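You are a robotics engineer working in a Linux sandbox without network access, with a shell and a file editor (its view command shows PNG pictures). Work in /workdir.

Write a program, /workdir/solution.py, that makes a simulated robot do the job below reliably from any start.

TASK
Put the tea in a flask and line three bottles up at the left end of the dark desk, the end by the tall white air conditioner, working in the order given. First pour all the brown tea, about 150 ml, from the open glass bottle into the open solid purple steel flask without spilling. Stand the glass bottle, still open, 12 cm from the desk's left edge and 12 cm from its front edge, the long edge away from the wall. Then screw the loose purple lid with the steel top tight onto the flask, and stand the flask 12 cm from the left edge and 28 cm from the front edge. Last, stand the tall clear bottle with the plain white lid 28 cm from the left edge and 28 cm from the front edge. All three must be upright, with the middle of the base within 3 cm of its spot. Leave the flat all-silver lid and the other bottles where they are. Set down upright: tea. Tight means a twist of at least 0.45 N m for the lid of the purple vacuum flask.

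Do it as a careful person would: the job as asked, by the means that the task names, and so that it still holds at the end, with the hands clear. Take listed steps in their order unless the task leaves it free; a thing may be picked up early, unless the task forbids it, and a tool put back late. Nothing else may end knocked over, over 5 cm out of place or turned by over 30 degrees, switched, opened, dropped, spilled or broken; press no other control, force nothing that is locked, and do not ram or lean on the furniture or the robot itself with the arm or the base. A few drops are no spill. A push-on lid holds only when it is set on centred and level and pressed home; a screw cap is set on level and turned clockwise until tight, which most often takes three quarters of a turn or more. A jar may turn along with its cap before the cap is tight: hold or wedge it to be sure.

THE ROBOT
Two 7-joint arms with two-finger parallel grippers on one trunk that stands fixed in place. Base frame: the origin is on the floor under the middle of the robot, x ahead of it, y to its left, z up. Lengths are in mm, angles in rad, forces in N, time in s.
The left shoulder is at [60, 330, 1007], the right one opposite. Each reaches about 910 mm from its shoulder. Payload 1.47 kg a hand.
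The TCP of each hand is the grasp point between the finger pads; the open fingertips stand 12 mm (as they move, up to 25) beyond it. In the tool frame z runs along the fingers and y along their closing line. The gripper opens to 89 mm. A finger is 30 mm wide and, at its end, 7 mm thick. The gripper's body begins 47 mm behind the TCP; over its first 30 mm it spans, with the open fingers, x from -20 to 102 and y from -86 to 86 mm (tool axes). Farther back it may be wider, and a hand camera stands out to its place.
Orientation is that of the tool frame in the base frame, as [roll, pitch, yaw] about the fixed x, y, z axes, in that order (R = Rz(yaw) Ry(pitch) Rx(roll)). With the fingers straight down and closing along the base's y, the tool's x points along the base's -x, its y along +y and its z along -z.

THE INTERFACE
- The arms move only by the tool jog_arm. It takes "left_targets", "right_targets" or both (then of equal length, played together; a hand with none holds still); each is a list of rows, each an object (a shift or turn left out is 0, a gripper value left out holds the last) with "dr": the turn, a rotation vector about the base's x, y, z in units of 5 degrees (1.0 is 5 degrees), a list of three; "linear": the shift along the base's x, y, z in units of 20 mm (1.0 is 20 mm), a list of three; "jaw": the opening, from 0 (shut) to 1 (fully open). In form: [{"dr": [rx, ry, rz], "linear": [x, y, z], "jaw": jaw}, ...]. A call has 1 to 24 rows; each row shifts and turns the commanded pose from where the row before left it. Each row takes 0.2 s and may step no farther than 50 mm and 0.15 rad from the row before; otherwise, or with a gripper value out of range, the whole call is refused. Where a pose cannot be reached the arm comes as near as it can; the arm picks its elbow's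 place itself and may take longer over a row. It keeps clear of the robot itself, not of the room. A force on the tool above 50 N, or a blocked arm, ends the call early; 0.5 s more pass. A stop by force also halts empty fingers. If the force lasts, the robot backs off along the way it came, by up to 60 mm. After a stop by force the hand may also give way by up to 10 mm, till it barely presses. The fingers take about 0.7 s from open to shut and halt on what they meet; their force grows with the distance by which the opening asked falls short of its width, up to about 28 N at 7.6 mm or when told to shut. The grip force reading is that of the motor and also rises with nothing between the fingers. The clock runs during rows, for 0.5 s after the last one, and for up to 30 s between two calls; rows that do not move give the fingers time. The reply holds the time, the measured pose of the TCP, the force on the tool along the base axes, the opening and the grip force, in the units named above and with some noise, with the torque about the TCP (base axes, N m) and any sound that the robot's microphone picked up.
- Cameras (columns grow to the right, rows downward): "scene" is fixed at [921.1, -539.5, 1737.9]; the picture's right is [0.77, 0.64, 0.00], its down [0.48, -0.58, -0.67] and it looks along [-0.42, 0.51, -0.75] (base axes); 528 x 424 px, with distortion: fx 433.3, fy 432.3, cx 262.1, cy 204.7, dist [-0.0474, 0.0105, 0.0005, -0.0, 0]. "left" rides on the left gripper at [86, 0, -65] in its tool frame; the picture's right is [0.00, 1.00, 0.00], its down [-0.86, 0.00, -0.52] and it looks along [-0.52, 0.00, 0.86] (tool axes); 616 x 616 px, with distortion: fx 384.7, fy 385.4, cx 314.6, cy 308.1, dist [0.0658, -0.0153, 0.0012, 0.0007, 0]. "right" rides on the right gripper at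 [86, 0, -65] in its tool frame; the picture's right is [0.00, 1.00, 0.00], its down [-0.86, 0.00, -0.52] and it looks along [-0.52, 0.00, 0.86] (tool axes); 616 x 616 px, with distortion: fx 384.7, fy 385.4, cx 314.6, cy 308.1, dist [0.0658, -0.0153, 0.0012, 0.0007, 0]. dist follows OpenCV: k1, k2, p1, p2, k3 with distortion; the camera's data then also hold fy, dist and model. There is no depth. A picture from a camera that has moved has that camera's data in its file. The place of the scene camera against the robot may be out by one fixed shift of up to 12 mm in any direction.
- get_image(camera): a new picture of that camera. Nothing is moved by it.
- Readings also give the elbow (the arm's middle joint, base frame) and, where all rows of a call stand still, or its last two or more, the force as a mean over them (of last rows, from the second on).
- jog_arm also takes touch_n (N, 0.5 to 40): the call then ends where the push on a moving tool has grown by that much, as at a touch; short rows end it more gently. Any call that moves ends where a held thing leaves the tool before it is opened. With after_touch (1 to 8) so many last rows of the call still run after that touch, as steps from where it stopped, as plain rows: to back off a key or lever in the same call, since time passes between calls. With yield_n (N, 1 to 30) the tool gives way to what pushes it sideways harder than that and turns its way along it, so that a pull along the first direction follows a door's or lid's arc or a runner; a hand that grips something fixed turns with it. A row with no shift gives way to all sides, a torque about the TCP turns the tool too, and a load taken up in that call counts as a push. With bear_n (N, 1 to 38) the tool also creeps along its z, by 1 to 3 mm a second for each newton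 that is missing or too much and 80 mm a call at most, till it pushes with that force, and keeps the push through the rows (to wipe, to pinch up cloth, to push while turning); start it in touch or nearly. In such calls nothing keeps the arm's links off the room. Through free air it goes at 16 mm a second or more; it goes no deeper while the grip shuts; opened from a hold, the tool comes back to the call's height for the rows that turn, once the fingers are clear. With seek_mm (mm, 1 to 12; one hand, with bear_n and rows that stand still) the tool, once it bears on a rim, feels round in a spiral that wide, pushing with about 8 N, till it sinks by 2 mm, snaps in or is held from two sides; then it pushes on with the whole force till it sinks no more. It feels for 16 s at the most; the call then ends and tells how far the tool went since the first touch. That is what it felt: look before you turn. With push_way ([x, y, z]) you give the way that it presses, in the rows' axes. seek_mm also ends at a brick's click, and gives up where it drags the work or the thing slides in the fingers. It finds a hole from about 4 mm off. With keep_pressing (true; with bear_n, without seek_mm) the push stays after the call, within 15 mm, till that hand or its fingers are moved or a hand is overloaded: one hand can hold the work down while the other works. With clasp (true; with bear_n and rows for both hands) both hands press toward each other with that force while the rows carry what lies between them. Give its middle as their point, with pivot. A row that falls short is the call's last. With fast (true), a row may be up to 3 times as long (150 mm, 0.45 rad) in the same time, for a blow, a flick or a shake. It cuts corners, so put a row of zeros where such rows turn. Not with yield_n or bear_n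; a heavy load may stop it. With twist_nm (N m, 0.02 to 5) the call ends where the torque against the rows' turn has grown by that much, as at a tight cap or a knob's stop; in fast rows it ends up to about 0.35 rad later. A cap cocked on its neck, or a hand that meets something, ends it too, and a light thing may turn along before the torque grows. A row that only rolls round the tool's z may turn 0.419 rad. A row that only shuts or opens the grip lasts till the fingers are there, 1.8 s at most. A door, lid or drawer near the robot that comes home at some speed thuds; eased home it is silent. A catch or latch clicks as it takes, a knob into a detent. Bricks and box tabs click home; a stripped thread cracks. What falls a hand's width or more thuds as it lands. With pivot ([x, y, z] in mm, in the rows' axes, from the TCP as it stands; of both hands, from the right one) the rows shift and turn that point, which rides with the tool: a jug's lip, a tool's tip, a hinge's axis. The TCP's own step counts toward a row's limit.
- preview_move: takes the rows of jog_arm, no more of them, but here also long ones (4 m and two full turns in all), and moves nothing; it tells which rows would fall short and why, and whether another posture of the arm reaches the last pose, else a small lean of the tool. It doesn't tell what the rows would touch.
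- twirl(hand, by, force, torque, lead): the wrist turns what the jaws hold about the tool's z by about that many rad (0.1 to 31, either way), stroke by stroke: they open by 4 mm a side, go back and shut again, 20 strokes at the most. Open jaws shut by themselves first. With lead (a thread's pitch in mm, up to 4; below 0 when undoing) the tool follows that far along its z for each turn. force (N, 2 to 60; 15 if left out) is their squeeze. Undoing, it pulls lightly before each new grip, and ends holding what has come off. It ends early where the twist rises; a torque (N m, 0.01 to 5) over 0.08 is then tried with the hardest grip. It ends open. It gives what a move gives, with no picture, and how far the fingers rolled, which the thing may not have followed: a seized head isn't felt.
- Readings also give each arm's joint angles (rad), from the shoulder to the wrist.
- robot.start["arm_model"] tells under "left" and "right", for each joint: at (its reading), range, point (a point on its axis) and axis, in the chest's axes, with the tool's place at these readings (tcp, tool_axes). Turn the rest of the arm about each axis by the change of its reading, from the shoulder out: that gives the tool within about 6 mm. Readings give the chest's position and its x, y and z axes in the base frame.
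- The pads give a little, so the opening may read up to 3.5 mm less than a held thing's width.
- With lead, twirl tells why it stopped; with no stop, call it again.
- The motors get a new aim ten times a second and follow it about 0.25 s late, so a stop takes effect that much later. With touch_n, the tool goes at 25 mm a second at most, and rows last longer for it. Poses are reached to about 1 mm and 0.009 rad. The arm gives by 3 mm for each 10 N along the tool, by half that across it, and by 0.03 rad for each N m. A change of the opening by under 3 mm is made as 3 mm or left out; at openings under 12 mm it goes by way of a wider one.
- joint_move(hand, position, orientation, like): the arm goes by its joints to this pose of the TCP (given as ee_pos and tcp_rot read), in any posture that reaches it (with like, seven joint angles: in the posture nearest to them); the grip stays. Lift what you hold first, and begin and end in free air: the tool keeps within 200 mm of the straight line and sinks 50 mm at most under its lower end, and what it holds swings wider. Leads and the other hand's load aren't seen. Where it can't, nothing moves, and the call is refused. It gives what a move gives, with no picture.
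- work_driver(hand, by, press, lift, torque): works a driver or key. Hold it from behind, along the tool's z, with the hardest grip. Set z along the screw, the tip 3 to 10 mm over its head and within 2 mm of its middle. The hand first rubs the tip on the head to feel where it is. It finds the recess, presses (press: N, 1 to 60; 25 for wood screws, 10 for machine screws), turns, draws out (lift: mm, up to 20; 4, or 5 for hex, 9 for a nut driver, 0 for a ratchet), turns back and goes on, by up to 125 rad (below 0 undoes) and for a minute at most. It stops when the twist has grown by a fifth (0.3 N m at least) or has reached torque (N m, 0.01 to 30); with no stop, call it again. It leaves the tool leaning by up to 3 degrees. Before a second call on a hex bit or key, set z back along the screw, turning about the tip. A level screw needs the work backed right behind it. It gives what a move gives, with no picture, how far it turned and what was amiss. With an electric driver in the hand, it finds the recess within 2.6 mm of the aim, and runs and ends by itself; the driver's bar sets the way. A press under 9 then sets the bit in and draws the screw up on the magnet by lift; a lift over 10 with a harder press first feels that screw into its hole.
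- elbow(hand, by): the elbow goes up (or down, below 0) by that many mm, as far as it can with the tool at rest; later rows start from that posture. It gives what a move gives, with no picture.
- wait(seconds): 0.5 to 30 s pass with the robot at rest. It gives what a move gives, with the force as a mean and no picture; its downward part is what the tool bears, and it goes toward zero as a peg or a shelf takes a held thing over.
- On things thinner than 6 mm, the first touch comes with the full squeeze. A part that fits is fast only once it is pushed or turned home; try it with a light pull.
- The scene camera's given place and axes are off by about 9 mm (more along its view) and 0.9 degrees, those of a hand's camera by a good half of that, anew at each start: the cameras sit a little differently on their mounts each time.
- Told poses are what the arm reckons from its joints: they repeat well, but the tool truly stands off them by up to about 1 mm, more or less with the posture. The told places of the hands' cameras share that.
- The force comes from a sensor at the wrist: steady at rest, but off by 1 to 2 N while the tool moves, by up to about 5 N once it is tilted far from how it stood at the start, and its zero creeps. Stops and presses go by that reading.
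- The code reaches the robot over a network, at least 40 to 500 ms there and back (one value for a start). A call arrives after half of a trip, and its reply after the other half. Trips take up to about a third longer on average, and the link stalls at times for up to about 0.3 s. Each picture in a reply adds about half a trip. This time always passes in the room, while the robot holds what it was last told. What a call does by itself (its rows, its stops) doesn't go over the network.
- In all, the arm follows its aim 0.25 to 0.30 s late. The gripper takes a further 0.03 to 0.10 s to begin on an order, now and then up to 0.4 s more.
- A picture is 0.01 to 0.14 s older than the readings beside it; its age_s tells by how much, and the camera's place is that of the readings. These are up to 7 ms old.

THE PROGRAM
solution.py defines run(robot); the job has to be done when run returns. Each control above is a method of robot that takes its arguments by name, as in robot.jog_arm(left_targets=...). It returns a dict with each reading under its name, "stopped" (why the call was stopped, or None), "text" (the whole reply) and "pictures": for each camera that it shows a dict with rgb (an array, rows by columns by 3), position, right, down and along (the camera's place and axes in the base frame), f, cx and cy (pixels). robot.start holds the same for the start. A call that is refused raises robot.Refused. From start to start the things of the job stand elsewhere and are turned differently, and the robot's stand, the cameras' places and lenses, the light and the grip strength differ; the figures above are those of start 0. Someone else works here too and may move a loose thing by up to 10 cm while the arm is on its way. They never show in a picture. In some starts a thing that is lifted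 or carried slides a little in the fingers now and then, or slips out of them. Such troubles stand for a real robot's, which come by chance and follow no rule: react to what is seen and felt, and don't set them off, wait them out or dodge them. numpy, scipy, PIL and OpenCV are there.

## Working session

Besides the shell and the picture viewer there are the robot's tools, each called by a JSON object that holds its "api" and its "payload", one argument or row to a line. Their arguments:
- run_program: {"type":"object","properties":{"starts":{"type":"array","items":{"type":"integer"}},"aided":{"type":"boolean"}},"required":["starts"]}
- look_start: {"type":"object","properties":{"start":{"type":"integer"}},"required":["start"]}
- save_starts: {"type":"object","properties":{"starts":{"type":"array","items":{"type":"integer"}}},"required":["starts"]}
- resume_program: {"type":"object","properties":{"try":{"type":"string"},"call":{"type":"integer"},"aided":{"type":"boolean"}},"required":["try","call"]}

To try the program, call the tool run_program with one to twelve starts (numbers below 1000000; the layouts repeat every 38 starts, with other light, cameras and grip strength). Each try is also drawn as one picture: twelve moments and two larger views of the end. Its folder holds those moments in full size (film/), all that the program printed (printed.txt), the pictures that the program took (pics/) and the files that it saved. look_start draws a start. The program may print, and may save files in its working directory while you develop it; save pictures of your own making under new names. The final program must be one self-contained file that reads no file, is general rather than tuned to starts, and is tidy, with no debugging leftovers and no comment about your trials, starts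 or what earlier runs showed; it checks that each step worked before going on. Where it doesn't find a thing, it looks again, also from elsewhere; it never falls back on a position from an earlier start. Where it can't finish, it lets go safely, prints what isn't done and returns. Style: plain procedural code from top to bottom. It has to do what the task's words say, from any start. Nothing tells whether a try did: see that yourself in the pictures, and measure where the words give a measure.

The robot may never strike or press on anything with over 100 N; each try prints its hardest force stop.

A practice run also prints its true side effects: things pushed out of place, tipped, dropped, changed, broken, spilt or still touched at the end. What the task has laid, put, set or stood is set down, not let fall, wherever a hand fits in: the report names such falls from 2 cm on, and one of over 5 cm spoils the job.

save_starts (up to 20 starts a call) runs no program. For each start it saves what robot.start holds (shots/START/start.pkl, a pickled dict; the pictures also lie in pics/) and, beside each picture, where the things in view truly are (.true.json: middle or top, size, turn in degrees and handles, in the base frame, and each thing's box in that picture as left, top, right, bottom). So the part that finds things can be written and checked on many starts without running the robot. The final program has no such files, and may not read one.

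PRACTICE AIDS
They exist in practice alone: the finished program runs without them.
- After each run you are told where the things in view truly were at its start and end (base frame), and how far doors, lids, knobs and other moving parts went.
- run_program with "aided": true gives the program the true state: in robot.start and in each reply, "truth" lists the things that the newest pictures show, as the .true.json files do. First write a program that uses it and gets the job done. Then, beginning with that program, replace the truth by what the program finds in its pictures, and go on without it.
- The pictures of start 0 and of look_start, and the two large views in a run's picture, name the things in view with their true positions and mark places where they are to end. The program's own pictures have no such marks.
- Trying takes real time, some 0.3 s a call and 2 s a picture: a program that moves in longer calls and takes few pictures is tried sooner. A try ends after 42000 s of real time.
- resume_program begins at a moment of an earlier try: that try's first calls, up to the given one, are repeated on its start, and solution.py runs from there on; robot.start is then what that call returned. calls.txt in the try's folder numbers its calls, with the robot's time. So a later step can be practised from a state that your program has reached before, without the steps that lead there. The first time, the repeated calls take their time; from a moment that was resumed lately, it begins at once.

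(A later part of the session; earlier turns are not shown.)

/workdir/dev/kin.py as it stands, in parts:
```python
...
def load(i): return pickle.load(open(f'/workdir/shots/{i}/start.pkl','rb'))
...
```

```bash
cd /workdir; ls; ls dev runs; cat dev/a1.py
```

```text
dev
pics
runs
shots
solution.py
start0
dev:
a1.py
base.py
g1.py
g2.py
iktest.py
kin.py
left_0.png
left_1.png
left_2.png
left_3.png
m2.py
mont.py
off1.py
post.py
right_0.png
right_1.png
right_2.png
right_3.png
scan1.py
scan2.py
scene_0.png
scene_1.png
scene_2.png
scene_3.png
summ.py
vk.py
z.png

runs:
003_start0
004_start0
005_start0
006_start0
007_start0
007_start19
007_start2
007_start3
007_start4
007_start6
import numpy as np, cv2, pickle, time, warnings
from scipy.spatial.transform import Rotation
np.set_printoptions(precision=2,suppress=True,linewidth=200)
warnings.filterwarnings('ignore')
UP=np.array([0,0,1.])
S={}
SIZE={'jar':(39,162),'flask':(35,204),'lid':(35,36),'clear':(48,228),'green':(42,219)}
HAND_BALLS=np.array([(0,53,5,15),(0,-53,5,15),(0,58,-25,15),(0,-58,-25,15),(0,72,-55,16),(0,-72,-55,16),
  (0,25,-70,28),(0,-25,-70,28),(0,15,-115,38),(0,-15,-115,38),(92,0,-73,20),(-45,0,-80,18),(-45,0,-103,18),
  (0,0,-165,42),(0,0,-210,46),(0,0,-250,46)],float)
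ARM_RADII=np.array([50,45,42,50,55,65,55,55.])
RADII=np.r_[HAND_BALLS[:,3],ARM_RADII]
def turn(axis,angle):
    return Rotation.from_rotvec(np.asarray(axis,float)*np.asarray(angle,float)[...,None]).as_matrix()
def heading(yaw):
    return np.stack([np.cos(yaw),np.sin(yaw),np.zeros_like(yaw)],-1)
def aim(yaw,pitch):
    return turn(UP,yaw)@turn([0,1,0],pitch)@np.array([[0,0,1.],[0,-1,0],[1,0,0]])
def apply(R,v): return (R@np.asarray(v,float)[...,None])[...,0]
def between(A,B):
    D=B@np.swapaxes(A,-1,-2);return Rotation.from_matrix(D).as_rotvec()
def forward(hand,q):
    m=S['robot'].start['arm_model'][hand] if 'model' not in S else S['model'][hand]
    R=np.tile(np.array(S['r']['chest axes']).T,(len(q),1,1));t=np.array(S['r']['chest position']);P=[];A=[]
    for i in range(7):
        p=np.array(m['point'][i]);a=np.array(m['axis'][i]);a=a/np.linalg.norm(a)
        P.append(R@p+t);A.append(R@a)
        K=np.cross(np.eye(3),a);d=(q[:,i]-m['at'][i])[:,None,None]
        R=R@(np.eye(3)+np.sin(d)*K+(1-np.cos(d))*(K@K));t=P[-1]-R@p
    return R@np.array(m['tcp'])+t,R@np.array(m['tool_axes']).T,np.stack(P,1),np.stack(A,1)
def ik_step(hand,q,p,R,damp):
    t,T,P,A=forward(hand,q)
    e=np.c_[(p-t)/300,between(T,R)]
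    J=np.concatenate([np.cross(A,t[:,None]-P)/300,A],2)
    dq=apply(J,np.linalg.solve(J.transpose(0,2,1)@J+damp*np.eye(6),e[...,None])[...,0])
    return q+dq/np.maximum(1,2*np.abs(dq).max(1))[:,None]
def balls(hand,q):
    t,T,P,A=forward(hand,q)
    el,w=P[:,3],P[:,4];f=A[:,4]*np.sign(((w-el)*A[:,4]).sum(1))[:,None]
    arm=np.stack([w,w-55*A[:,5],w-90*f-55*A[:,5],w-170*f,w-260*f,el,el+50*A[:,3],el-50*A[:,3]],1)
    return t,T,np.concatenate([t[:,None]+HAND_BALLS[:,:3]@T.transpose(0,2,1),arm],1)
def obstacles(hand,skip):
    rows=[(*p[:2],0,S['desk']+SIZE[n][1],SIZE[n][0],0) for n,p in S['at'].items() if n not in skip]
    rows+=[(0,0,0,2000,35,0),(60,330,0,1050,65,0),(60,-330,0,1050,65,0)]
    if 'arm' not in skip:
        other='left' if hand=='right' else 'right'
        rows+=[(*c,c[2],0,r+10) for c,r in zip(balls(other,np.array([S['r'][other+'_joint angles']]))[2][0],RADII)]
    return np.array(rows)
def room(hand,q,p,R,obs):
    lo,hi=np.array(S['model'][hand]['range']).T
    t,T,B=balls(hand,q)
    dr=np.maximum(np.linalg.norm(B[:,:,None,:2]-obs[:,:2],axis=3)-obs[:,4],0)
    dz=np.maximum(np.maximum(obs[:,2]-B[:,:,None,2],B[:,:,None,2]-obs[:,3]),0)
    gap=(np.hypot(dr,dz)-obs[:,5]-RADII[:,None]).min((1,2))
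    desk=(np.hypot(np.maximum(B[:,13:,2]-S['desk'],0),np.maximum(S['corner'][0]-B[:,13:,0],0))-RADII[13:]).min(1)
    joints=100*np.minimum(q-lo,hi-q).min(1)
    stretch=(q[:,3]-.55)*100
    miss=np.linalg.norm(t-p,axis=1)+300*np.linalg.norm(between(T,R),axis=1)
    return np.where(miss>12,-99,np.min([gap,desk,joints,stretch],0))
def plan(hand,make,ranges,skip=(),here=False,n=600):
    t0=time.time()
    rng=np.random.default_rng(0)
    lo,hi=np.array(S['model'][hand]['range']).T
    c=rng.uniform(*np.array(ranges,float).T,(n,len(ranges)))
    way=[(np.broadcast_to(p,(n,3)),np.broadcast_to(R,(n,3,3))) for p,R in make(*c.T)]
    if here:
        q=np.tile(S['r'][hand+'_joint angles'],(n,1));p,R=pose(hand);way.insert(0,(np.tile(p,(n,1)),np.tile(R,(n,1,1))))
    else:
        q=rng.uniform([-1.8,-1.2,-1.8,1,-3,-1.5,-3],[1.8,1.2,1.8,2.8,3,2.5,3],(n,7))
        for _ in range(25): q=np.clip(ik_step(hand,q,*way[0],1e-3),lo+.1,hi-.1)
    obs=obstacles(hand,skip);start=q.copy();live=np.arange(n)
    worst=room(hand,q,*way[0],obs) if not here else np.full(n,99.);total=np.zeros(n);count=0
    for (p0,R0),(p1,R1) in zip(way,way[1:]):
        keep=worst>min(0,worst.max()-10);live,q,worst,total=live[keep],q[keep],worst[keep],total[keep]
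        d=p1[live]-p0[live];w=between(R0[live],R1[live])
        steps=int(max(np.linalg.norm(d,axis=1).max()/30,np.linalg.norm(w,axis=1).max()/.12))+1
        for k in np.arange(1,steps+1)/steps:
            p,R=p0[live]+k*d,turn(w,k)@R0[live]
            q=ik_step(hand,ik_step(hand,q,p,R,1e-4),p,R,1e-4)
            r=room(hand,q,p,R,obs);worst=np.minimum(worst,r);total+=np.minimum(r,60);count+=1
    b=np.argmax(np.minimum(worst,35)+.3*total/max(count,1))
    print('plan',hand,'room %.0f'%worst[b],'choice',c[live[b]],'q',start[live[b]],'ok',(worst>10).sum(),'%.1fs'%(time.time()-t0))
    if worst[b]<0 and 'robot' in S: raise RuntimeError('no plan')
    return c[live[b]],start[live[b]],worst[b]
def pose(h):
    r=S['r'];return np.array(r[h+'_ee_pos']),Rotation.from_euler('xyz',r[h+'_tcp_rot']).as_matrix()
LAST={}
def note(r,h,tag=''):
    S['r']={**S['r'],**r};r=S['r']
    extra=[l for l in r['text'].split('\n') if not l.startswith(('time','left_','right_','chest','left joints','right joints'))]
    print(tag,h[0],'t',r['time'],'p',r[h+'_ee_pos'],'q',np.array(r[h+'_joint angles']),'F',r[h+'_force'],'T',r[h+'_torque'],'w',r[h+'_gripper_width'],r[h+'_grasp_force'],*[e[:170] for e in extra if not e.startswith(('stops so','hardest'))])
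    watch()
    return r
NAMES={'yellow glass tea bottle':'jar','purple vacuum flask':'flask','lid of the purple vacuum flask':'lid','clear bottle with the white lid':'clear','green water bottle':'green'}
def watch():
    p,R=pose('right');pl,Rl=pose('left')
    for t in S['r'].get('truth',[]):
        if t['name'] in NAMES:
            n=NAMES[t['name']];c=np.array(t['centre'])
            if n in LAST and np.abs(c-LAST[n]).max()>1.5:
                print('      moved',n,c,'tilt',t['tilt'],'yaw',t['yaw'],'in R',((c-p)@R).round(1) if np.linalg.norm(c-p)<150 else '','in L',((c-pl)@Rl).round(1) if np.linalg.norm(c-pl)<150 else '')
            LAST[n]=c
def go(h,poses,step=30,rot=.1,jaw=None,tag='',**kw):
    p0,R0=pose(h);rows=[]
    for p,R in poses:
        d=p-p0;w=between(R0,R)
        n=int(max(np.linalg.norm(d)/step,np.linalg.norm(w)/rot))+1
        row={'linear':(d/n/20).tolist(),'dr':(np.degrees(w)/n/5).tolist()}
        if jaw is not None: row['jaw']=jaw
        rows+=[row]*n;p0,R0=p,R
    for i in range(0,len(rows),24):
        r=note(S['robot'].jog_arm(**{h+'_targets':rows[i:i+24]},**kw),h,tag)
        if r['stopped']: return r['stopped']
    e=np.linalg.norm(pose(h)[0]-p0)
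    if e>3: print('SHORT',e)
def swing(h,p,R,like,tag=''):
    return note(S['robot'].joint_move(hand=h,position=p.tolist(),orientation=Rotation.from_matrix(R).as_euler('xyz').tolist(),like=like.tolist()),h,'J '+tag)
def grip(h,jaw):
    return note(S['robot'].jog_arm(**{h+'_targets':[{'jaw':jaw}]}),h,'grip')
def wait(h,s,tag='wait'): return note(S['robot'].wait(seconds=s),h,tag)
SH=[]
def pic(c,tag=''):
    r=S['robot'].get_image(camera=c);S['r']={**S['r'],**r};watch()
    SH.append((tag,c,S['r']));pickle.dump(SH,open('shots.pkl','wb'))
def find(n):
    if n in LAST: S['at'][n]=np.r_[LAST[n][:2],S['desk']]
    return S['at'][n]
def bearing(h,p):
    return np.arctan2(p[1]-(330 if h=='left' else -330),p[0]-60)
JH,JP,JS=95,.26,7
def take_way(p,h,short,yaw,pitch):
    g=p+h*UP-short*heading(yaw);R=aim(yaw,pitch)
    return [(g-70*heading(yaw)+(S['desk']+330-g[...,2:])*UP,aim(yaw,pitch+.5)),(g-65*heading(yaw)+50*UP,R),(g-65*heading(yaw),R),(g,R),(g+15*UP,R)]
def put_way(p,h,short,yaw,pitch):
    return take_way(p,h,short,yaw,pitch)[::-1]
def pour_pose(flask,yaw,tilt):
    left=heading(yaw+np.pi/2);T=turn(-heading(yaw),tilt+0*yaw)
    lip=(162-JH)*UP+30*left+JS*heading(yaw)
    early=max(0,1.25-tilt)
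    return flask+(204+14+10*early)*UP-(8+55*early)*left-apply(T,lip),T@aim(yaw,JP)
def over(p,yaw,pitch,z):
    return p*[1,1,0]+(S['desk']+z)*UP,aim(yaw,pitch)
def approach(h,n,way_of,tag):
    while True:
        w=way_of(find(n));go(h,w[1:2],tag=tag);pic(h,tag+'1');p=S['at'][n]
        if np.linalg.norm(find(n)-p)>8: print('REPLAN');return False
        w=way_of(find(n));go(h,w[2:3],tag=tag);pic(h,tag+'2');p=S['at'][n]
        if np.linalg.norm(find(n)-p)>8: print('REPLAN');return False
        w=way_of(find(n));go(h,w[3:4],step=10,tag=tag,touch_n=6);pic(h,tag+'3');p=S['at'][n]
        if np.linalg.norm(find(n)-p)>8: print('REPLAN');go(h,w[2:3]);return False
        grip(h,0);return True
def rise(h):
    p,R=pose(h);go(h,[(np.r_[p[:2],max(p[2],S['desk']+330)],R)])
def run(robot):
    S.update(robot=robot,r=robot.start,model=robot.start['arm_model'],desk=875,at={})
    watch()
    c=np.r_[LAST['clear'][:2],875];S['corner']=c+[-407,450,0]
    S['at']['lid']=c+[-330,-30,0];S['at']['green']=c+[-110,-339,0]
    for n in ('jar','flask','clear'): find(n)
    g1,g2,g3=[S['corner']+[u,-v,0] for u,v in ((120,120),(280,120),(280,280))]
    go('left',[(np.array([330,330,1350.]),pose('left')[1])])
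    while True:
        def tea(yg,yp,yq):
            f=S['at']['flask']
            return take_way(S['at']['jar'],JH,JS,yg,JP)+[pour_pose(f,yp,t) for t in (0,.6,1.25,1.7,2.2,1.7,1.25,.6)]+[over(f-130*heading(yp+np.pi/2),yp,JP,240+JH),over(g1,yq,JP,240+JH)]+put_way(g1,JH,JS,yq,JP)
        b=bearing('right',g1)
        (yg,yp,yq),q,_=plan('right',tea,[(-.8,.8),(-.3,1.),(b-.7,b+.5)],skip=('jar','flask'),n=2000)
        swing('right',*tea(yg,yp,yq)[0],q);pic('right','hover')
        if approach('right','jar',lambda p:take_way(p,JH,JS,yg,JP),'jar'): break
        rise('right')
    wait('right',.5)
    go('right',tea(yg,yp,yq)[4:5],step=8);wait('right',.6);pic('right','held')
    pic('scene');f=find('flask')
    go('right',[pour_pose(f,yp,0)],step=20)
    pic('scene');f=find('flask')
    go('right',[pour_pose(f,yp,t) for t in np.arange(.1,1.26,.1)],step=15,rot=.11);wait('right',.6);pic('right','p');pic('scene')
    for a in np.arange(1.2,2.1,.2):
        go('right',[pour_pose(f,yp,t) for t in np.arange(a+.02,a+.21,.02)],tag='pour %.1f'%(a+.2));wait('right',1)
    pic('scene')
    go('right',[pour_pose(f,yp,t) for t in np.arange(2.1,.5,-.1)],step=15,rot=.11)
    w=tea(yg,yp,yq)
    go('right',w[13:16]);wait('right',.6)
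    go('right',[(w[16][0]-10*UP,w[16][1])],step=2,touch_n=4,tag='set');wait('right',.6)
    grip('right',1);p,R=pose('right');go('right',w[17:]);pic('right','put');find('jar')
    # lid
    f=find('flask');S['at'].pop('flask')
    d=f-[60,-330,875];spot=f-d*max(0,1-540/np.linalg.norm(d))
    S['at']['flask']=spot
    def lidway(y1,y2):
        l=S['at']['lid']
        return [over(l,y1,np.pi/2,330),over(l,y1,np.pi/2,150),over(l,y1,np.pi/2,90),over(l,y1,np.pi/2,24),over(l,y1,np.pi/2,40),over(l,y1,np.pi/2,250),over(spot,y2,np.pi/2,250),over(spot,y2,np.pi/2,205),over(spot,y2-1.6,np.pi/2,205)]
    (y1,y2),q,_=plan('right',lidway,[(-3,3),(-2,3)],skip=('lid','flask'))
    S['at']['flask']=f
    swing('right',*lidway(y1,y2)[0],q);pic('right','lid0')
    FH=70;FP=.1
    while True:
        def flaskway(ya):
            return take_way(S['at']['flask'],FH,6,ya,FP)+put_way(spot,FH,6,ya,FP)
        (ya,),q,_=plan('left',flaskway,[(-1.3,.3)],skip=('flask','arm'),n=1500)
        swing('left',*flaskway(ya)[0],q);pic('left','hover')
        if approach('left','flask',lambda p:take_way(p,FH,6,ya,FP),'flask'): break
        rise('left')
    w=flaskway(ya)
    go('left',w[4:5],step=8);pic('left','held');go('left',w[5:6],step=10);go('left',[(w[6][0]-10*UP,w[6][1])],step=2,touch_n=4,tag='set');wait('left',.6);pic('right','spot')
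    spot=find('flask')
    while not approach('right','lid',lambda p:lidway(y1,y2),'lid'): rise('right')
    w=lidway(y1,y2)
    go('right',w[4:5],step=8);pic('right','lidheld');go('right',w[5:7]);pic('right','overflask');pic('left','overflask');wait('right',.6)
    go('right',[(w[7][0]-25*UP,w[7][1])],step=2,touch_n=4,tag='seat');wait('right',.6)
    note(robot.jog_arm(right_targets=[{}]*5,bear_n=8),'right','bear')
    for k in range(4):
        r=note(robot.twirl(hand='right',by=6.,force=25,torque=.7,lead=3),'right','twirl');print(r['left_torque'])
        if r['fingers rolled']<5.9: break
    pic('scene')
    grip('right',1);p,R=pose('right');go('right',[(p+50*UP,R)]);pic('right','done');go('right',[(np.array([400,-330,1250.]),R)])
    grip('left',1);go('left',flaskway(ya)[7:]);find('flask');S['at'].pop('lid');SIZE['flask']=(35,220)
    while True:
        def way2(ya,yb):
            return top_way(S['at']['flask'],ya)+top_way(g2,yb)[::-1]
        (ya,yb),q,_=plan('left',way2,[(-1.3,.3),(-1.3,.5)],skip=('flask',),n=1000)
        swing('left',*way2(ya,yb)[0],q);pic('left','hover')
        if approach('left','flask',lambda p:top_way(p,ya),'flask'): break
        rise('left')
    w=way2(ya,yb);go('left',w[4:5],step=8);pic('left','held');go('left',w[5:6],step=15);go('left',[(w[6][0]-10*UP,w[6][1])],step=2,touch_n=4,tag='set');wait('left',.6)
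    grip('left',1);go('left',w[7:]);pic('left','put');find('flask')
    while True:
        def clearway(ya,yb):
            return take_way(S['at']['clear'],85,6,ya,0.05)+put_way(g3,85,6,yb,0.05)
        (ya,yb),q,_=plan('right',clearway,[(-.3,.9),(0,1.2)],skip=('clear',),n=1500)
        swing('right',*clearway(ya,yb)[0],q);pic('right','hover')
        if approach('right','clear',lambda p:take_way(p,85,6,ya,0.05),'clear'): break
        rise('right')
    w=clearway(ya,yb);go('right',w[4:5],step=8);pic('right','held');go('right',w[5:6],step=15);go('right',[(w[6][0]-10*UP,w[6][1])],step=2,touch_n=4,tag='set');wait('right',.6)
    grip('right',1);go('right',w[7:]);pic('right','put');pic('scene')
def top_way(p,yaw):
    R=aim(yaw,.85);g=p+196*UP-3*heading(yaw);z=R[...,2]
    return [(g-80*z+70*UP,R),(g-80*z+30*UP,R),(g-70*z,R),(g,R),(g+15*UP,R)]
```

```bash
cd /workdir; cat dev/kin.py dev/vk.py dev/g1.py dev/mont.py dev/base.py dev/off1.py
```

```text
import numpy as np, pickle, cv2
from scipy.spatial.transform import Rotation as Rot
def load(i): return pickle.load(open(f'/workdir/shots/{i}/start.pkl','rb'))
def ray(p,uv):
    K=np.array([[p['f'],0,p['cx']],[0,p['fy'],p['cy']],[0,0,1.]])
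    n=cv2.undistortPoints(np.array(uv,float).reshape(-1,1,2),K,np.array(p['dist'],float)).reshape(-1,2)
    R=np.array([p['right'],p['down'],p['along']]).T
    return np.c_[n,np.ones(len(n))]@R.T
def onz(p,uv,z):
    d=ray(p,uv); o=np.array(p['position'])
    return o+d*((z-o[2])/d[:,2])[:,None]
def fk(m,q,chest=np.array([0,0,1007.])):
    R=np.eye(3);t=np.zeros(3);P=[];A=[]
    for i in range(7):
        p=np.array(m['point'][i]);a=np.array(m['axis'][i]);a=a/np.linalg.norm(a)
        P.append(R@p+t+chest);A.append(R@a)
        Ri=Rot.from_rotvec(a*(q[i]-m['at'][i])).as_matrix()
        t=R@(p-Ri@p)+t;R=R@Ri
    return R@np.array(m['tcp'])+t+chest,R@np.array(m['tool_axes']).T,np.array(P),np.array(A)
if __name__=='__main__':
    np.set_printoptions(precision=3,suppress=True)
    s=load(0)
    print(onz(s['pictures']['left'],[(10,229),(300,229),(460,228),(475,245),(440,400),(410,535),(240,537)],875))
    print(onz(s['pictures']['right'],[(10,237),(300,233),(600,229),(72,311),(288,297)],875))
    for h in ('left','right'):
        p,R,P,A=fk(s['arm_model'][h],np.zeros(7))
        print(h,p);print(R);print(P);print(A)
# vectorised kinematics for offline study
import numpy as np, json, pickle
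from scipy.spatial.transform import Rotation as Rot
np.set_printoptions(precision=2,suppress=True,linewidth=220)
M=pickle.load(open('/workdir/shots/0/start.pkl','rb'))['arm_model']
def layouts():
    out=[]
    for i in range(38):
        T={}
        for c in ('scene','left','right'):
            for t in json.load(open(f'/workdir/shots/{i}/pics/000_{c}.true.json'))['things']: T[t['name']]=t
        c=np.array(T['clear bottle with the white lid']['centre'][:2])
        out.append(dict(clear=c,flask=np.array(T['purple vacuum flask']['centre'][:2]),tea=np.array(T['yellow glass tea bottle']['centre'][:2]),
            lid=c+[-330,-30],green=c+[-110,-339],corner=c+[-407,450],g1=c+[-287,330],g2=c+[-127,330],g3=c+[-127,170]))
    return out
def side(yaw,pitch=0,roll=0):
    z=np.array([np.cos(yaw)*np.cos(pitch),np.sin(yaw)*np.cos(pitch),-np.sin(pitch)])
    y=np.array([np.sin(yaw),-np.cos(yaw),0]);x=np.cross(y,z)
    return np.c_[x,y,z]@Rot.from_rotvec([0,0,roll]).as_matrix()
def fk(h,q):
    m=M[h];n=len(q);R=np.tile(np.eye(3),(n,1,1));t=np.tile([0,0,1007.],(n,1));P=[];A=[]
    for i in range(7):
        p=np.array(m['point'][i]);a=np.array(m['axis'][i]);a=a/np.linalg.norm(a)
        P.append(R@p+t);A.append(R@a)
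        K=np.cross(np.eye(3),a);d=(q[:,i]-m['at'][i])[:,None,None]
        R=R@(np.eye(3)+np.sin(d)*K+(1-np.cos(d))*(K@K));t=P[-1]-R@p
    return R@np.array(m['tcp'])+t,R@np.array(m['tool_axes']).T,np.stack(P,1),np.stack(A,1)
def step(h,q,p,R,damp=1e-5,cap=.5):
    t,T,P,A=fk(h,q)
    E=R@T.transpose(0,2,1)
    w=Rot.from_matrix(E).as_rotvec()
    e=np.c_[(p-t)/300,w]
    J=np.concatenate([np.cross(A,t[:,None]-P)/300,A],2)
    dq=(J@np.linalg.solve(J.transpose(0,2,1)@J+damp*np.eye(6),e[...,None]))[...,0]
    return q+dq*np.minimum(1,cap/np.maximum(1e-9,np.abs(dq).max(1)))[:,None],np.abs(e).max(1),P
LO,HI=np.array(M['left']['range']).T
def solve(h,q,p,R,it=40):
    for k in range(it): q,e,P=step(h,q,p,R,1e-3);q=np.clip(q,LO,HI)
    return q,e<1e-3
def follow(h,q,way):
    Q=[];PP=[];err=np.zeros(len(q));seg=[]
    for s,((p0,R0),(p1,R1)) in enumerate(zip(way,way[1:])):
        w=Rot.from_matrix(R1@R0.T).as_rotvec();n=int(max(1,np.linalg.norm(p1-p0)/20,np.linalg.norm(w)/.07))
        for k in range(1,n+1):
            p=p0+(p1-p0)*k/n;R=Rot.from_rotvec(w*k/n).as_matrix()@R0
            q,e,P=step(h,q,p,R);q,e,P=step(h,q,p,R)
            err=np.maximum(err,e);Q.append(q);PP.append(P);seg.append(s)
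    return np.stack(Q,1),np.stack(PP,1),err,np.array(seg)
def P3(xy,z): return np.r_[xy,z].astype(float)
import pickle,sys,cv2,numpy as np
from mont import mont
from scipy.spatial.transform import Rotation as Rot
def proj(p,X):
    R=np.array([p['right'],p['down'],p['along']]);c=(np.array(X,float)-p['position'])@R.T
    K=np.array([[p['f'],0,p['cx']],[0,p['fy'],p['cy']],[0,0,1.]])
    return cv2.projectPoints(c.reshape(-1,1,3),np.zeros(3),np.zeros(3),K,np.array(p['dist'],float))[0].reshape(-1,2)
if __name__=='__main__':
  SH=pickle.load(open('/workdir/runs/005_start0/shots.pkl','rb'));ims=[]
  for tag,c,r in SH:
    if tag in 'ac': continue
    p=r['pictures'][c];im=cv2.cvtColor(p['rgb'],cv2.COLOR_RGB2BGR);im=cv2.convertScaleAbs(im,alpha=1.4)
    R=Rot.from_euler('xyz',r['right_tcp_rot']).as_matrix();t=np.array(r['right_ee_pos'])
    ax=0 if tag in 'bfh' else 1
    for a in range(-100,101,20):
        for z in range(-260,21,20):
            v=np.zeros(3);v[ax]=a;v[2]=z
            u=proj(p,[t+R@v])[0].round().astype(int)
            cv2.circle(im,tuple(u),2 if a%100==0 or z%100==0 else 1,(0,0,255) if a%100==0 or z%100==0 else (0,255,0),-1)
    ims.append(im[:450,80:530])
  mont(ims,'/workdir/dev/z.png',3,680)
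import sys,cv2,numpy as np
def mont(files,out,cols=3,size=616,labels=None):
    ims=[]
    for k,f in enumerate(files):
        im=cv2.imread(f) if isinstance(f,str) else f
        s=size/max(im.shape[:2]);im=cv2.resize(im,None,fx=s,fy=s,interpolation=cv2.INTER_AREA if s<1 else cv2.INTER_CUBIC)
        c=np.zeros((size,size,3),np.uint8);c[:im.shape[0],:im.shape[1]]=im[:size,:size]
        lab=labels[k] if labels else (f.split('/')[-1] if isinstance(f,str) else str(k))
        cv2.putText(c,str(lab),(5,18),0,.55,(0,255,255),1);ims.append(c)
    while len(ims)%cols: ims.append(np.zeros_like(ims[0]))
    cv2.imwrite(out,np.vstack([np.hstack(ims[i:i+cols]) for i in range(0,len(ims),cols)]))
if __name__=='__main__':
    mont(sys.argv[3:],'/workdir/dev/z.png',int(sys.argv[1]),int(sys.argv[2]))
import numpy as np, cv2, pickle
from scipy.spatial.transform import Rotation as Rot
np.set_printoptions(precision=2,suppress=True,linewidth=200)
S={}
def side(yaw,pitch=0,roll=0):
    z=np.array([np.cos(yaw)*np.cos(pitch),np.sin(yaw)*np.cos(pitch),-np.sin(pitch)])
    y=np.array([np.sin(yaw),-np.cos(yaw),0]);x=np.cross(y,z)
    return np.c_[x,y,z]@Rot.from_rotvec([0,0,roll]).as_matrix()
def pose(h):
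    r=S['r'];return np.array(r[h+'_ee_pos']),Rot.from_euler('xyz',r[h+'_tcp_rot']).as_matrix()
def note(r,h,tag=''):
    S['r']=r
    print(tag,h,'t',r['time'],'p',r[h+'_ee_pos'],'q',np.array(r[h+'_joint angles']),'el',r[h+'_elbow'],'F',r[h+'_force'],'T',r[h+'_torque'],'w',r[h+'_gripper_width'],r[h+'_grasp_force'],'STOP' if r['stopped'] else '',r['stopped'] or '', list(r.get('pictures',{})))
    return r
def move(h,p,R=None,jaw=None,step=40,turn=.12,tag='',**kw):
    p0,R0=pose(h);R=R0 if R is None else R
    d=np.array(p,float)-p0;w=Rot.from_matrix(R@R0.T).as_rotvec()
    n=int(max(1,np.ceil(np.linalg.norm(d)/step),np.ceil(np.linalg.norm(w)/turn)))
    row={'linear':list(d/n/20),'dr':list(np.degrees(w)/n/5)}
    if jaw is not None: row['jaw']=jaw
    while n>0:
        k=min(n,24);n-=k
        r=note(S['robot'].jog_arm(**{h+'_targets':[row]*k},**kw),h,tag)
        if r['stopped']: break
    return r
def jmove(h,p,R,like=None,tag=''):
    kw={} if like is None else {'like':[float(x) for x in like]}
    return note(S['robot'].joint_move(hand=h,position=[float(x) for x in p],orientation=[float(x) for x in Rot.from_matrix(R).as_euler('xyz')],**kw),h,'J '+tag)
def grip(h,jaw):
    return note(S['robot'].jog_arm(**{h+'_targets':[{'jaw':jaw}]}),h,'grip')
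SH=[]
def pic(c,tag=''):
    r=S['robot'].get_image(camera=c);r={**S['r'],**r};S['r']=r
    SH.append((tag,c,{k:v for k,v in r.items()}))
    pickle.dump(SH,open('shots.pkl','wb'))
    return r
def truth(name,r=None):
    for t in (r or S['r']).get('truth',[]):
        if t['name'].startswith(name): return t
import a1,vk,pickle,numpy as np
from a1 import *
L=vk.layouts()
for i in (0,19,36,6,34,35,5):
    s=pickle.load(open(f'/workdir/shots/{i}/start.pkl','rb'));l={k:np.r_[v,875] for k,v in L[i].items()}
    S.update(r=dict(s),model=s['arm_model'],desk=875,corner=l['corner'],at=dict(jar=l['g1'],flask=l['flask'],lid=l['lid'],clear=l['clear'],green=l['green']))
    f=l['flask'];d=f-[60,-330,875];spot=f-d*max(0,1-540/np.linalg.norm(d));g2=l['g2'];g3=l['g3'];FH=78
    print(i,f,spot)
    def flaskway(ya,yb):
        return take_way(S['at']['flask'],FH,6,ya,0)+put_way(spot,FH,6,ya,0)[:2]+put_way(spot,FH,6,ya,0)[:1]+put_way(g2,FH,6,yb,0)
    plan('left',flaskway,[(-1.3,.5),(0.3,1.5)],skip=('flask','arm'),n=2500)
    plan('left',lambda ya:take_way(f,FH,6,ya,0),[(-1.3,.5)],skip=('flask','arm'),n=1000)
    plan('left',lambda ya:take_way(g2,FH,6,ya,0),[(-2,-.5)],skip=('flask','arm'),n=1000)
    plan('left',lambda ya:take_way(g2,FH,6,ya,0),[(.3,1.6)],skip=('flask','arm'),n=1000)
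    S['at']['flask']=g2
    plan('right',lambda ya,yb:take_way(S['at']['clear'],85,6,ya,0)+put_way(g3,85,6,yb,0),[(-.3,.9),(0,1.2)],skip=('clear','lid','arm'),n=1500)
```

View /workdir/start0/pics/000_scene.png

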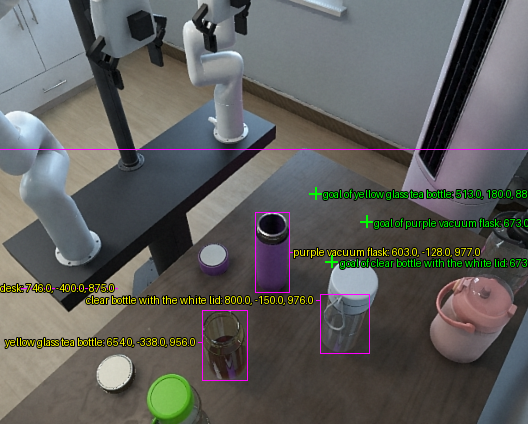

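View /workdir/runs/007_start0/film.png

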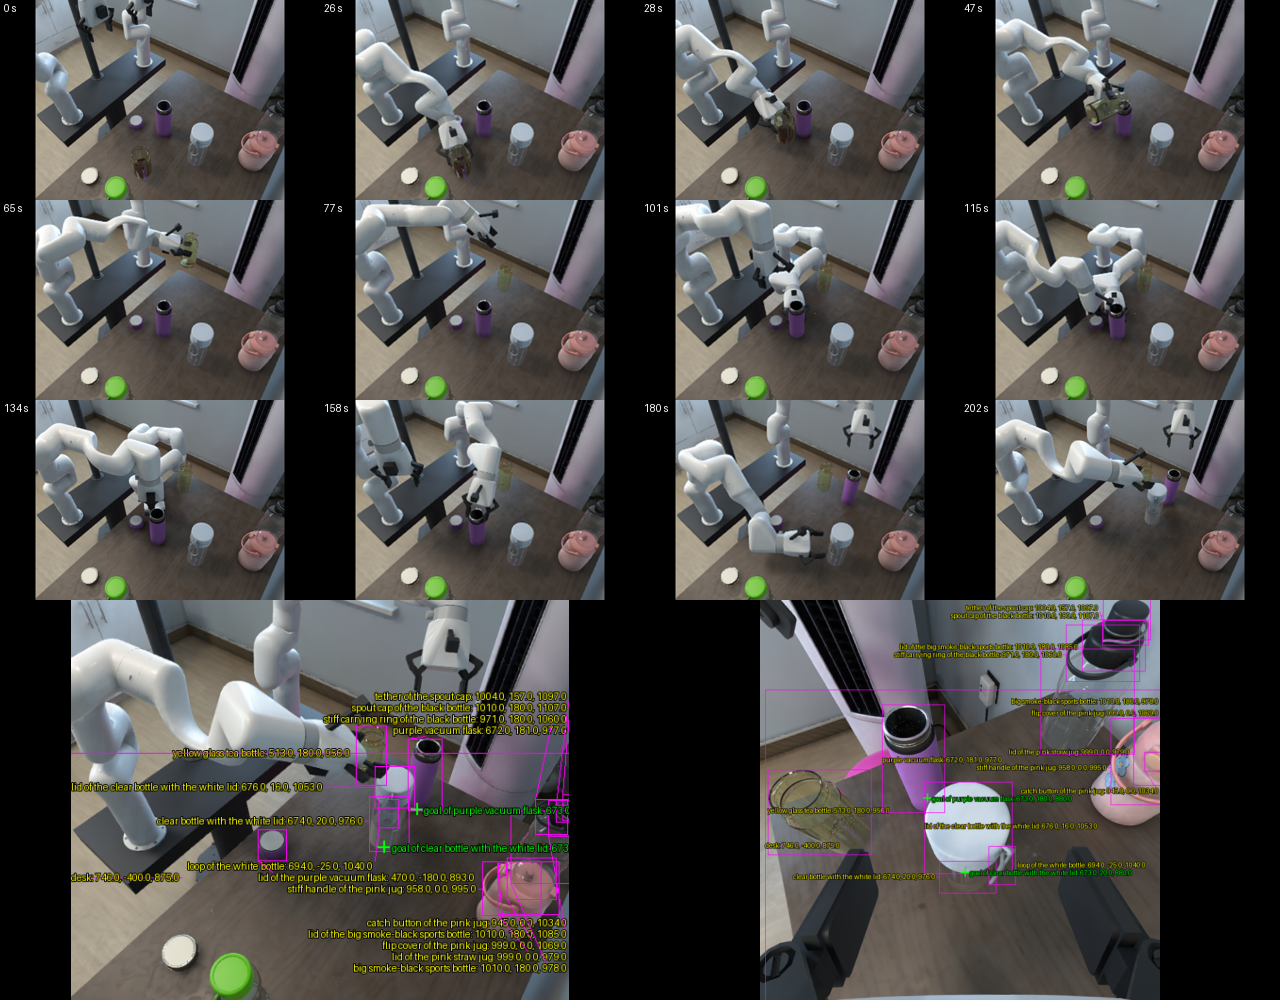

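```bash
cd /workdir; cat shots/0/pics/000_scene.true.json | python3 -c "
import json,sys
d=json.load(sys.stdin)
for t in d['things']: print(t)
"; ls runs/007_start0/film runs/007_start0/pics; tail -n 30 runs/007_start0/printed.txt | cut -c1-330
```

```text
{'name': 'yellow glass tea bottle', 'centre': [654.0, -338.0, 956.0], 'size': [78.0, 78.0, 162.0], 'yaw': 101.0, 'tilt': 0, 'foot_top_z': [875.0, 1037.0], 'box': [202, 310, 247, 380]}
{'name': 'purple vacuum flask', 'centre': [603.0, -128.0, 977.0], 'size': [69.0, 69.0, 204.0], 'yaw': 20.0, 'tilt': 0, 'foot_top_z': [875.0, 1079.0], 'box': [255, 212, 289, 292]}
{'name': 'desk', 'top': [746.0, -400.0, 875.0], 'size': [1340.0, 660.0], 'yaw': -90.0, 'box': [-9, 149, 540, 426]}
{'name': 'clear bottle with the white lid', 'centre': [800.0, -150.0, 976.0], 'size': [78.0, 78.0, 202.0], 'yaw': -90.0, 'tilt': 0, 'foot_top_z': [875.0, 1077.0], 'box': [320, 294, 369, 353]}
runs/007_start0/film:
00_0s.png
01_26s.png
02_28s.png
03_47s.png
04_65s.png
05_77s.png
06_101s.png
07_115s.png
08_134s.png
09_158s.png
10_180s.png
11_202s.png

runs/007_start0/pics:
000_left.json
000_left.png
000_right.json
000_right.png
000_scene.json
000_scene.png
004_right.json
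004_right.png
006_right.json
006_right.png
008_right.json
008_right.png
011_right.json
011_right.png
017_right.json
017_right.png
018_scene.json
018_scene.png
020_scene.json
020_scene.png
023_right.json
023_right.png
024_scene.json
024_scene.png
038_scene.json
038_scene.png
050_right.json
050_right.png
052_right.json
052_right.png
055_left.json
055_left.png
057_left.json
057_left.png
059_left.json
059_left.png
062_left.json
062_left.png
065_left.json
065_left.png
070_right.json
070_right.png
073_right.json
073_right.png
075_right.json
075_right.png
077_right.json
077_right.png
081_right.json
081_right.png
083_right.json
083_right.png
084_left.json
084_left.png
093_scene.json
093_scene.png
096_right.json
096_right.png
103_left.json
103_left.png
105_left.json
105_left.png
107_left.json
107_left.png
109_left.json
109_left.png
113_left.json
113_left.png
121_left.json
121_left.png
123_right.json
123_right.png
126_right.json
126_right.png
128_right.json
128_right.png
130_right.json
130_right.png
133_right.json
133_right.png
140_right.json
140_right.png
141_scene.json
141_scene.png
flask l t 150.7 p [588.7, -129.3, 1160.3] q [ 0.45  0.37  0.2   1.29  0.41  0.93 -0.78] F [0.1, -0.4, -0.4] T [-0.04, -0.09, -0.03] w 88.9 0.1
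flask l t 152.2 p [591.3, -134.5, 1123.7] q [ 0.45  0.38  0.22  1.38  0.45  0.83 -0.84] F [0.4, 0.3, -0.3] T [-0.1, -0.05, -0.08] w 88.9 0.0
flask l t 156.0 p [604.5, -179.9, 1070.7] q [ 0.52  0.54  0.22  1.29  0.4   0.74 -0.8 ] F [0.2, -0.4, -0.6] T [-0.05, -0.09, -0.03] w 88.9 0.0
grip l t 157.9 p [604.5, -179.9, 1070.5] q [ 0.52  0.54  0.22  1.3   0.4   0.73 -0.81] F [-0.4, 0.2, -0.4] T [-0.09, -0.12, -0.03] w 67.9 27.8
 l t 159.2 p [605.9, -179.0, 1086.6] q [ 0.52  0.54  0.21  1.25  0.38  0.78 -0.78] F [0.1, -0.2, -3.8] T [-0.04, -0.08, -0.04] w 67.9 27.4
      moved flask [ 608. -181.  993.] tilt 0 yaw 18.0 in R  in L [-59.7  -1.3  72.1]
 l t 165.2 p [667.8, 169.2, 1086.7] q [-0.01  0.21  0.11  1.66  0.71  0.97 -1.31] F [-0.1, 0.0, -3.8] T [-0.04, -0.1, -0.01] w 67.9 27.7
      moved flask [669. 167. 993.] tilt 1 yaw 28.0 in R  in L [-60.   -0.5  72. ]
 l t 166.2 p [671.0, 183.6, 1086.6] q [-0.03  0.21  0.1   1.64  0.71  0.99 -1.32] F [0.4, 0.0, -3.7] T [-0.02, -0.05, -0.05] w 67.9 27.8
      moved flask [673. 182. 993.] tilt 1 yaw 28.0 in R  in L [-60.   -1.5  71.9]
set l t 169.1 p [670.5, 182.5, 1070.9] q [-0.03  0.22  0.11  1.68  0.73  0.96 -1.35] F [-0.3, -0.1, -2.3] T [-0.02, -0.13, 0.0] w 67.9 28.3 stopped in row 11 (left hand): the force on the tool changed by as much as was asked; the commanded pose now lies on the row's line, as far along as the tool got
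      moved flask [672. 181. 977.] tilt 1 yaw 28.0 in R  in L [-60.5  -1.1  71.9]
wait l t 170.3 p [670.6, 182.4, 1070.9] q [-0.03  0.22  0.11  1.68  0.72  0.96 -1.35] F [-0.3, 0.0, -3.3] T [-0.05, -0.12, 0.0] w 67.9 27.7
grip l t 171.7 p [670.9, 182.6, 1071.1] q [-0.03  0.22  0.11  1.68  0.72  0.95 -1.35] F [0.0, 0.0, -0.2] T [-0.06, -0.09, -0.02] w 88.5 0.1
 l t 173.9 p [645.8, 229.4, 1200.9] q [-0.11  0.15  0.06  1.41  0.66  1.29 -1.22] F [0.1, -0.1, 0.1] T [-0.04, -0.06, -0.04] w 88.5 0.2
plan right room 50 choice [0.68 1.1 ] q [ 0.74  0.28 -0.79  1.51  1.12  0.8  -1.18] ok 84 1.3s
J  r t 177.8 p [741.1, -197.5, 1205.2] q [ 0.7   0.27 -0.74  1.5   1.09  0.79 -1.17] F [-0.1, 0.3, 0.9] T [-0.07, 0.06, -0.03] w 88.9 0.0
clear r t 180.4 p [744.3, -195.2, 1009.9] q [ 0.52  0.45 -0.56  1.94  2.35  1.04 -2.41] F [0.1, 0.0, 0.3] T [-0.02, 0.03, 0.01] w 88.9 0.1
clear r t 181.8 p [744.8, -194.0, 960.3] q [ 0.49  0.55 -0.53  1.94  2.42  1.13 -2.48] F [0.1, 0.2, 0.0] T [0.0, 0.0, -0.02] w 88.9 0.1
clear r t 185.5 p [795.1, -153.8, 959.3] q [ 0.5   0.7  -0.49  1.7   2.47  1.02 -2.41] F [0.1, 0.1, 0.2] T [-0.02, 0.02, 0.0] w 88.9 0.0
grip r t 187.7 p [795.3, -153.8, 959.6] q [ 0.5   0.7  -0.49  1.7   2.47  1.02 -2.42] F [0.7, 0.4, 0.2] T [0.11, -0.13, 0.0] w 75.9 27.9
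 r t 188.9 p [794.6, -153.9, 974.8] q [ 0.51  0.67 -0.5   1.7   2.46  0.98 -2.4 ] F [0.2, 0.1, -4.6] T [-0.01, 0.02, 0.0] w 75.9 28.1
      moved clear [ 800. -149.  991.] tilt 1 yaw -90.0 in R [16.6 -0.4  6.4] in L 
 r t 192.7 p [670.6, 14.2, 975.2] q [ 0.66  0.53 -0.41  1.88  2.25  1.15 -2.42] F [0.6, 0.0, -4.4] T [-0.05, 0.04, 0.08] w 75.9 27.7
      moved clear [673.  20. 992.] tilt 1 yaw -66.0 in R [17.1 -0.7  5.4] in L 
set r t 195.8 p [670.9, 14.0, 959.6] q [ 0.65  0.57 -0.4   1.88  2.27  1.17 -2.46] F [0.6, 0.5, -2.3] T [0.01, -0.04, -0.01] w 75.9 28.0 stopped in row 12 (right hand): the force on the tool changed by as much as was asked; the commanded pose now lies on the row's line, as far along as the tool got
      moved clear [674.  20. 976.] tilt 0 yaw -66.0 in R [16.7  0.   6. ] in L 
wait r t 197.1 p [670.9, 14.0, 959.6] q [ 0.65  0.57 -0.4   1.88  2.27  1.16 -2.46] F [0.1, 0.6, -3.4] T [-0.03, 0.01, -0.02] w 75.9 28.1
grip r t 198.2 p [670.9, 14.0, 959.9] q [ 0.65  0.57 -0.4   1.88  2.27  1.16 -2.45] F [0.2, 0.1, 0.4] T [-0.04, 0.03, 0.01] w 88.9 0.0
 r t 201.3 p [637.9, -47.8, 1205.1] q [ 0.72  0.1  -0.47  1.64  1.02  0.88 -1.29] F [0.3, -0.2, 0.1] T [0.0, 0.02, 0.04] w 88.9 0.0
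```

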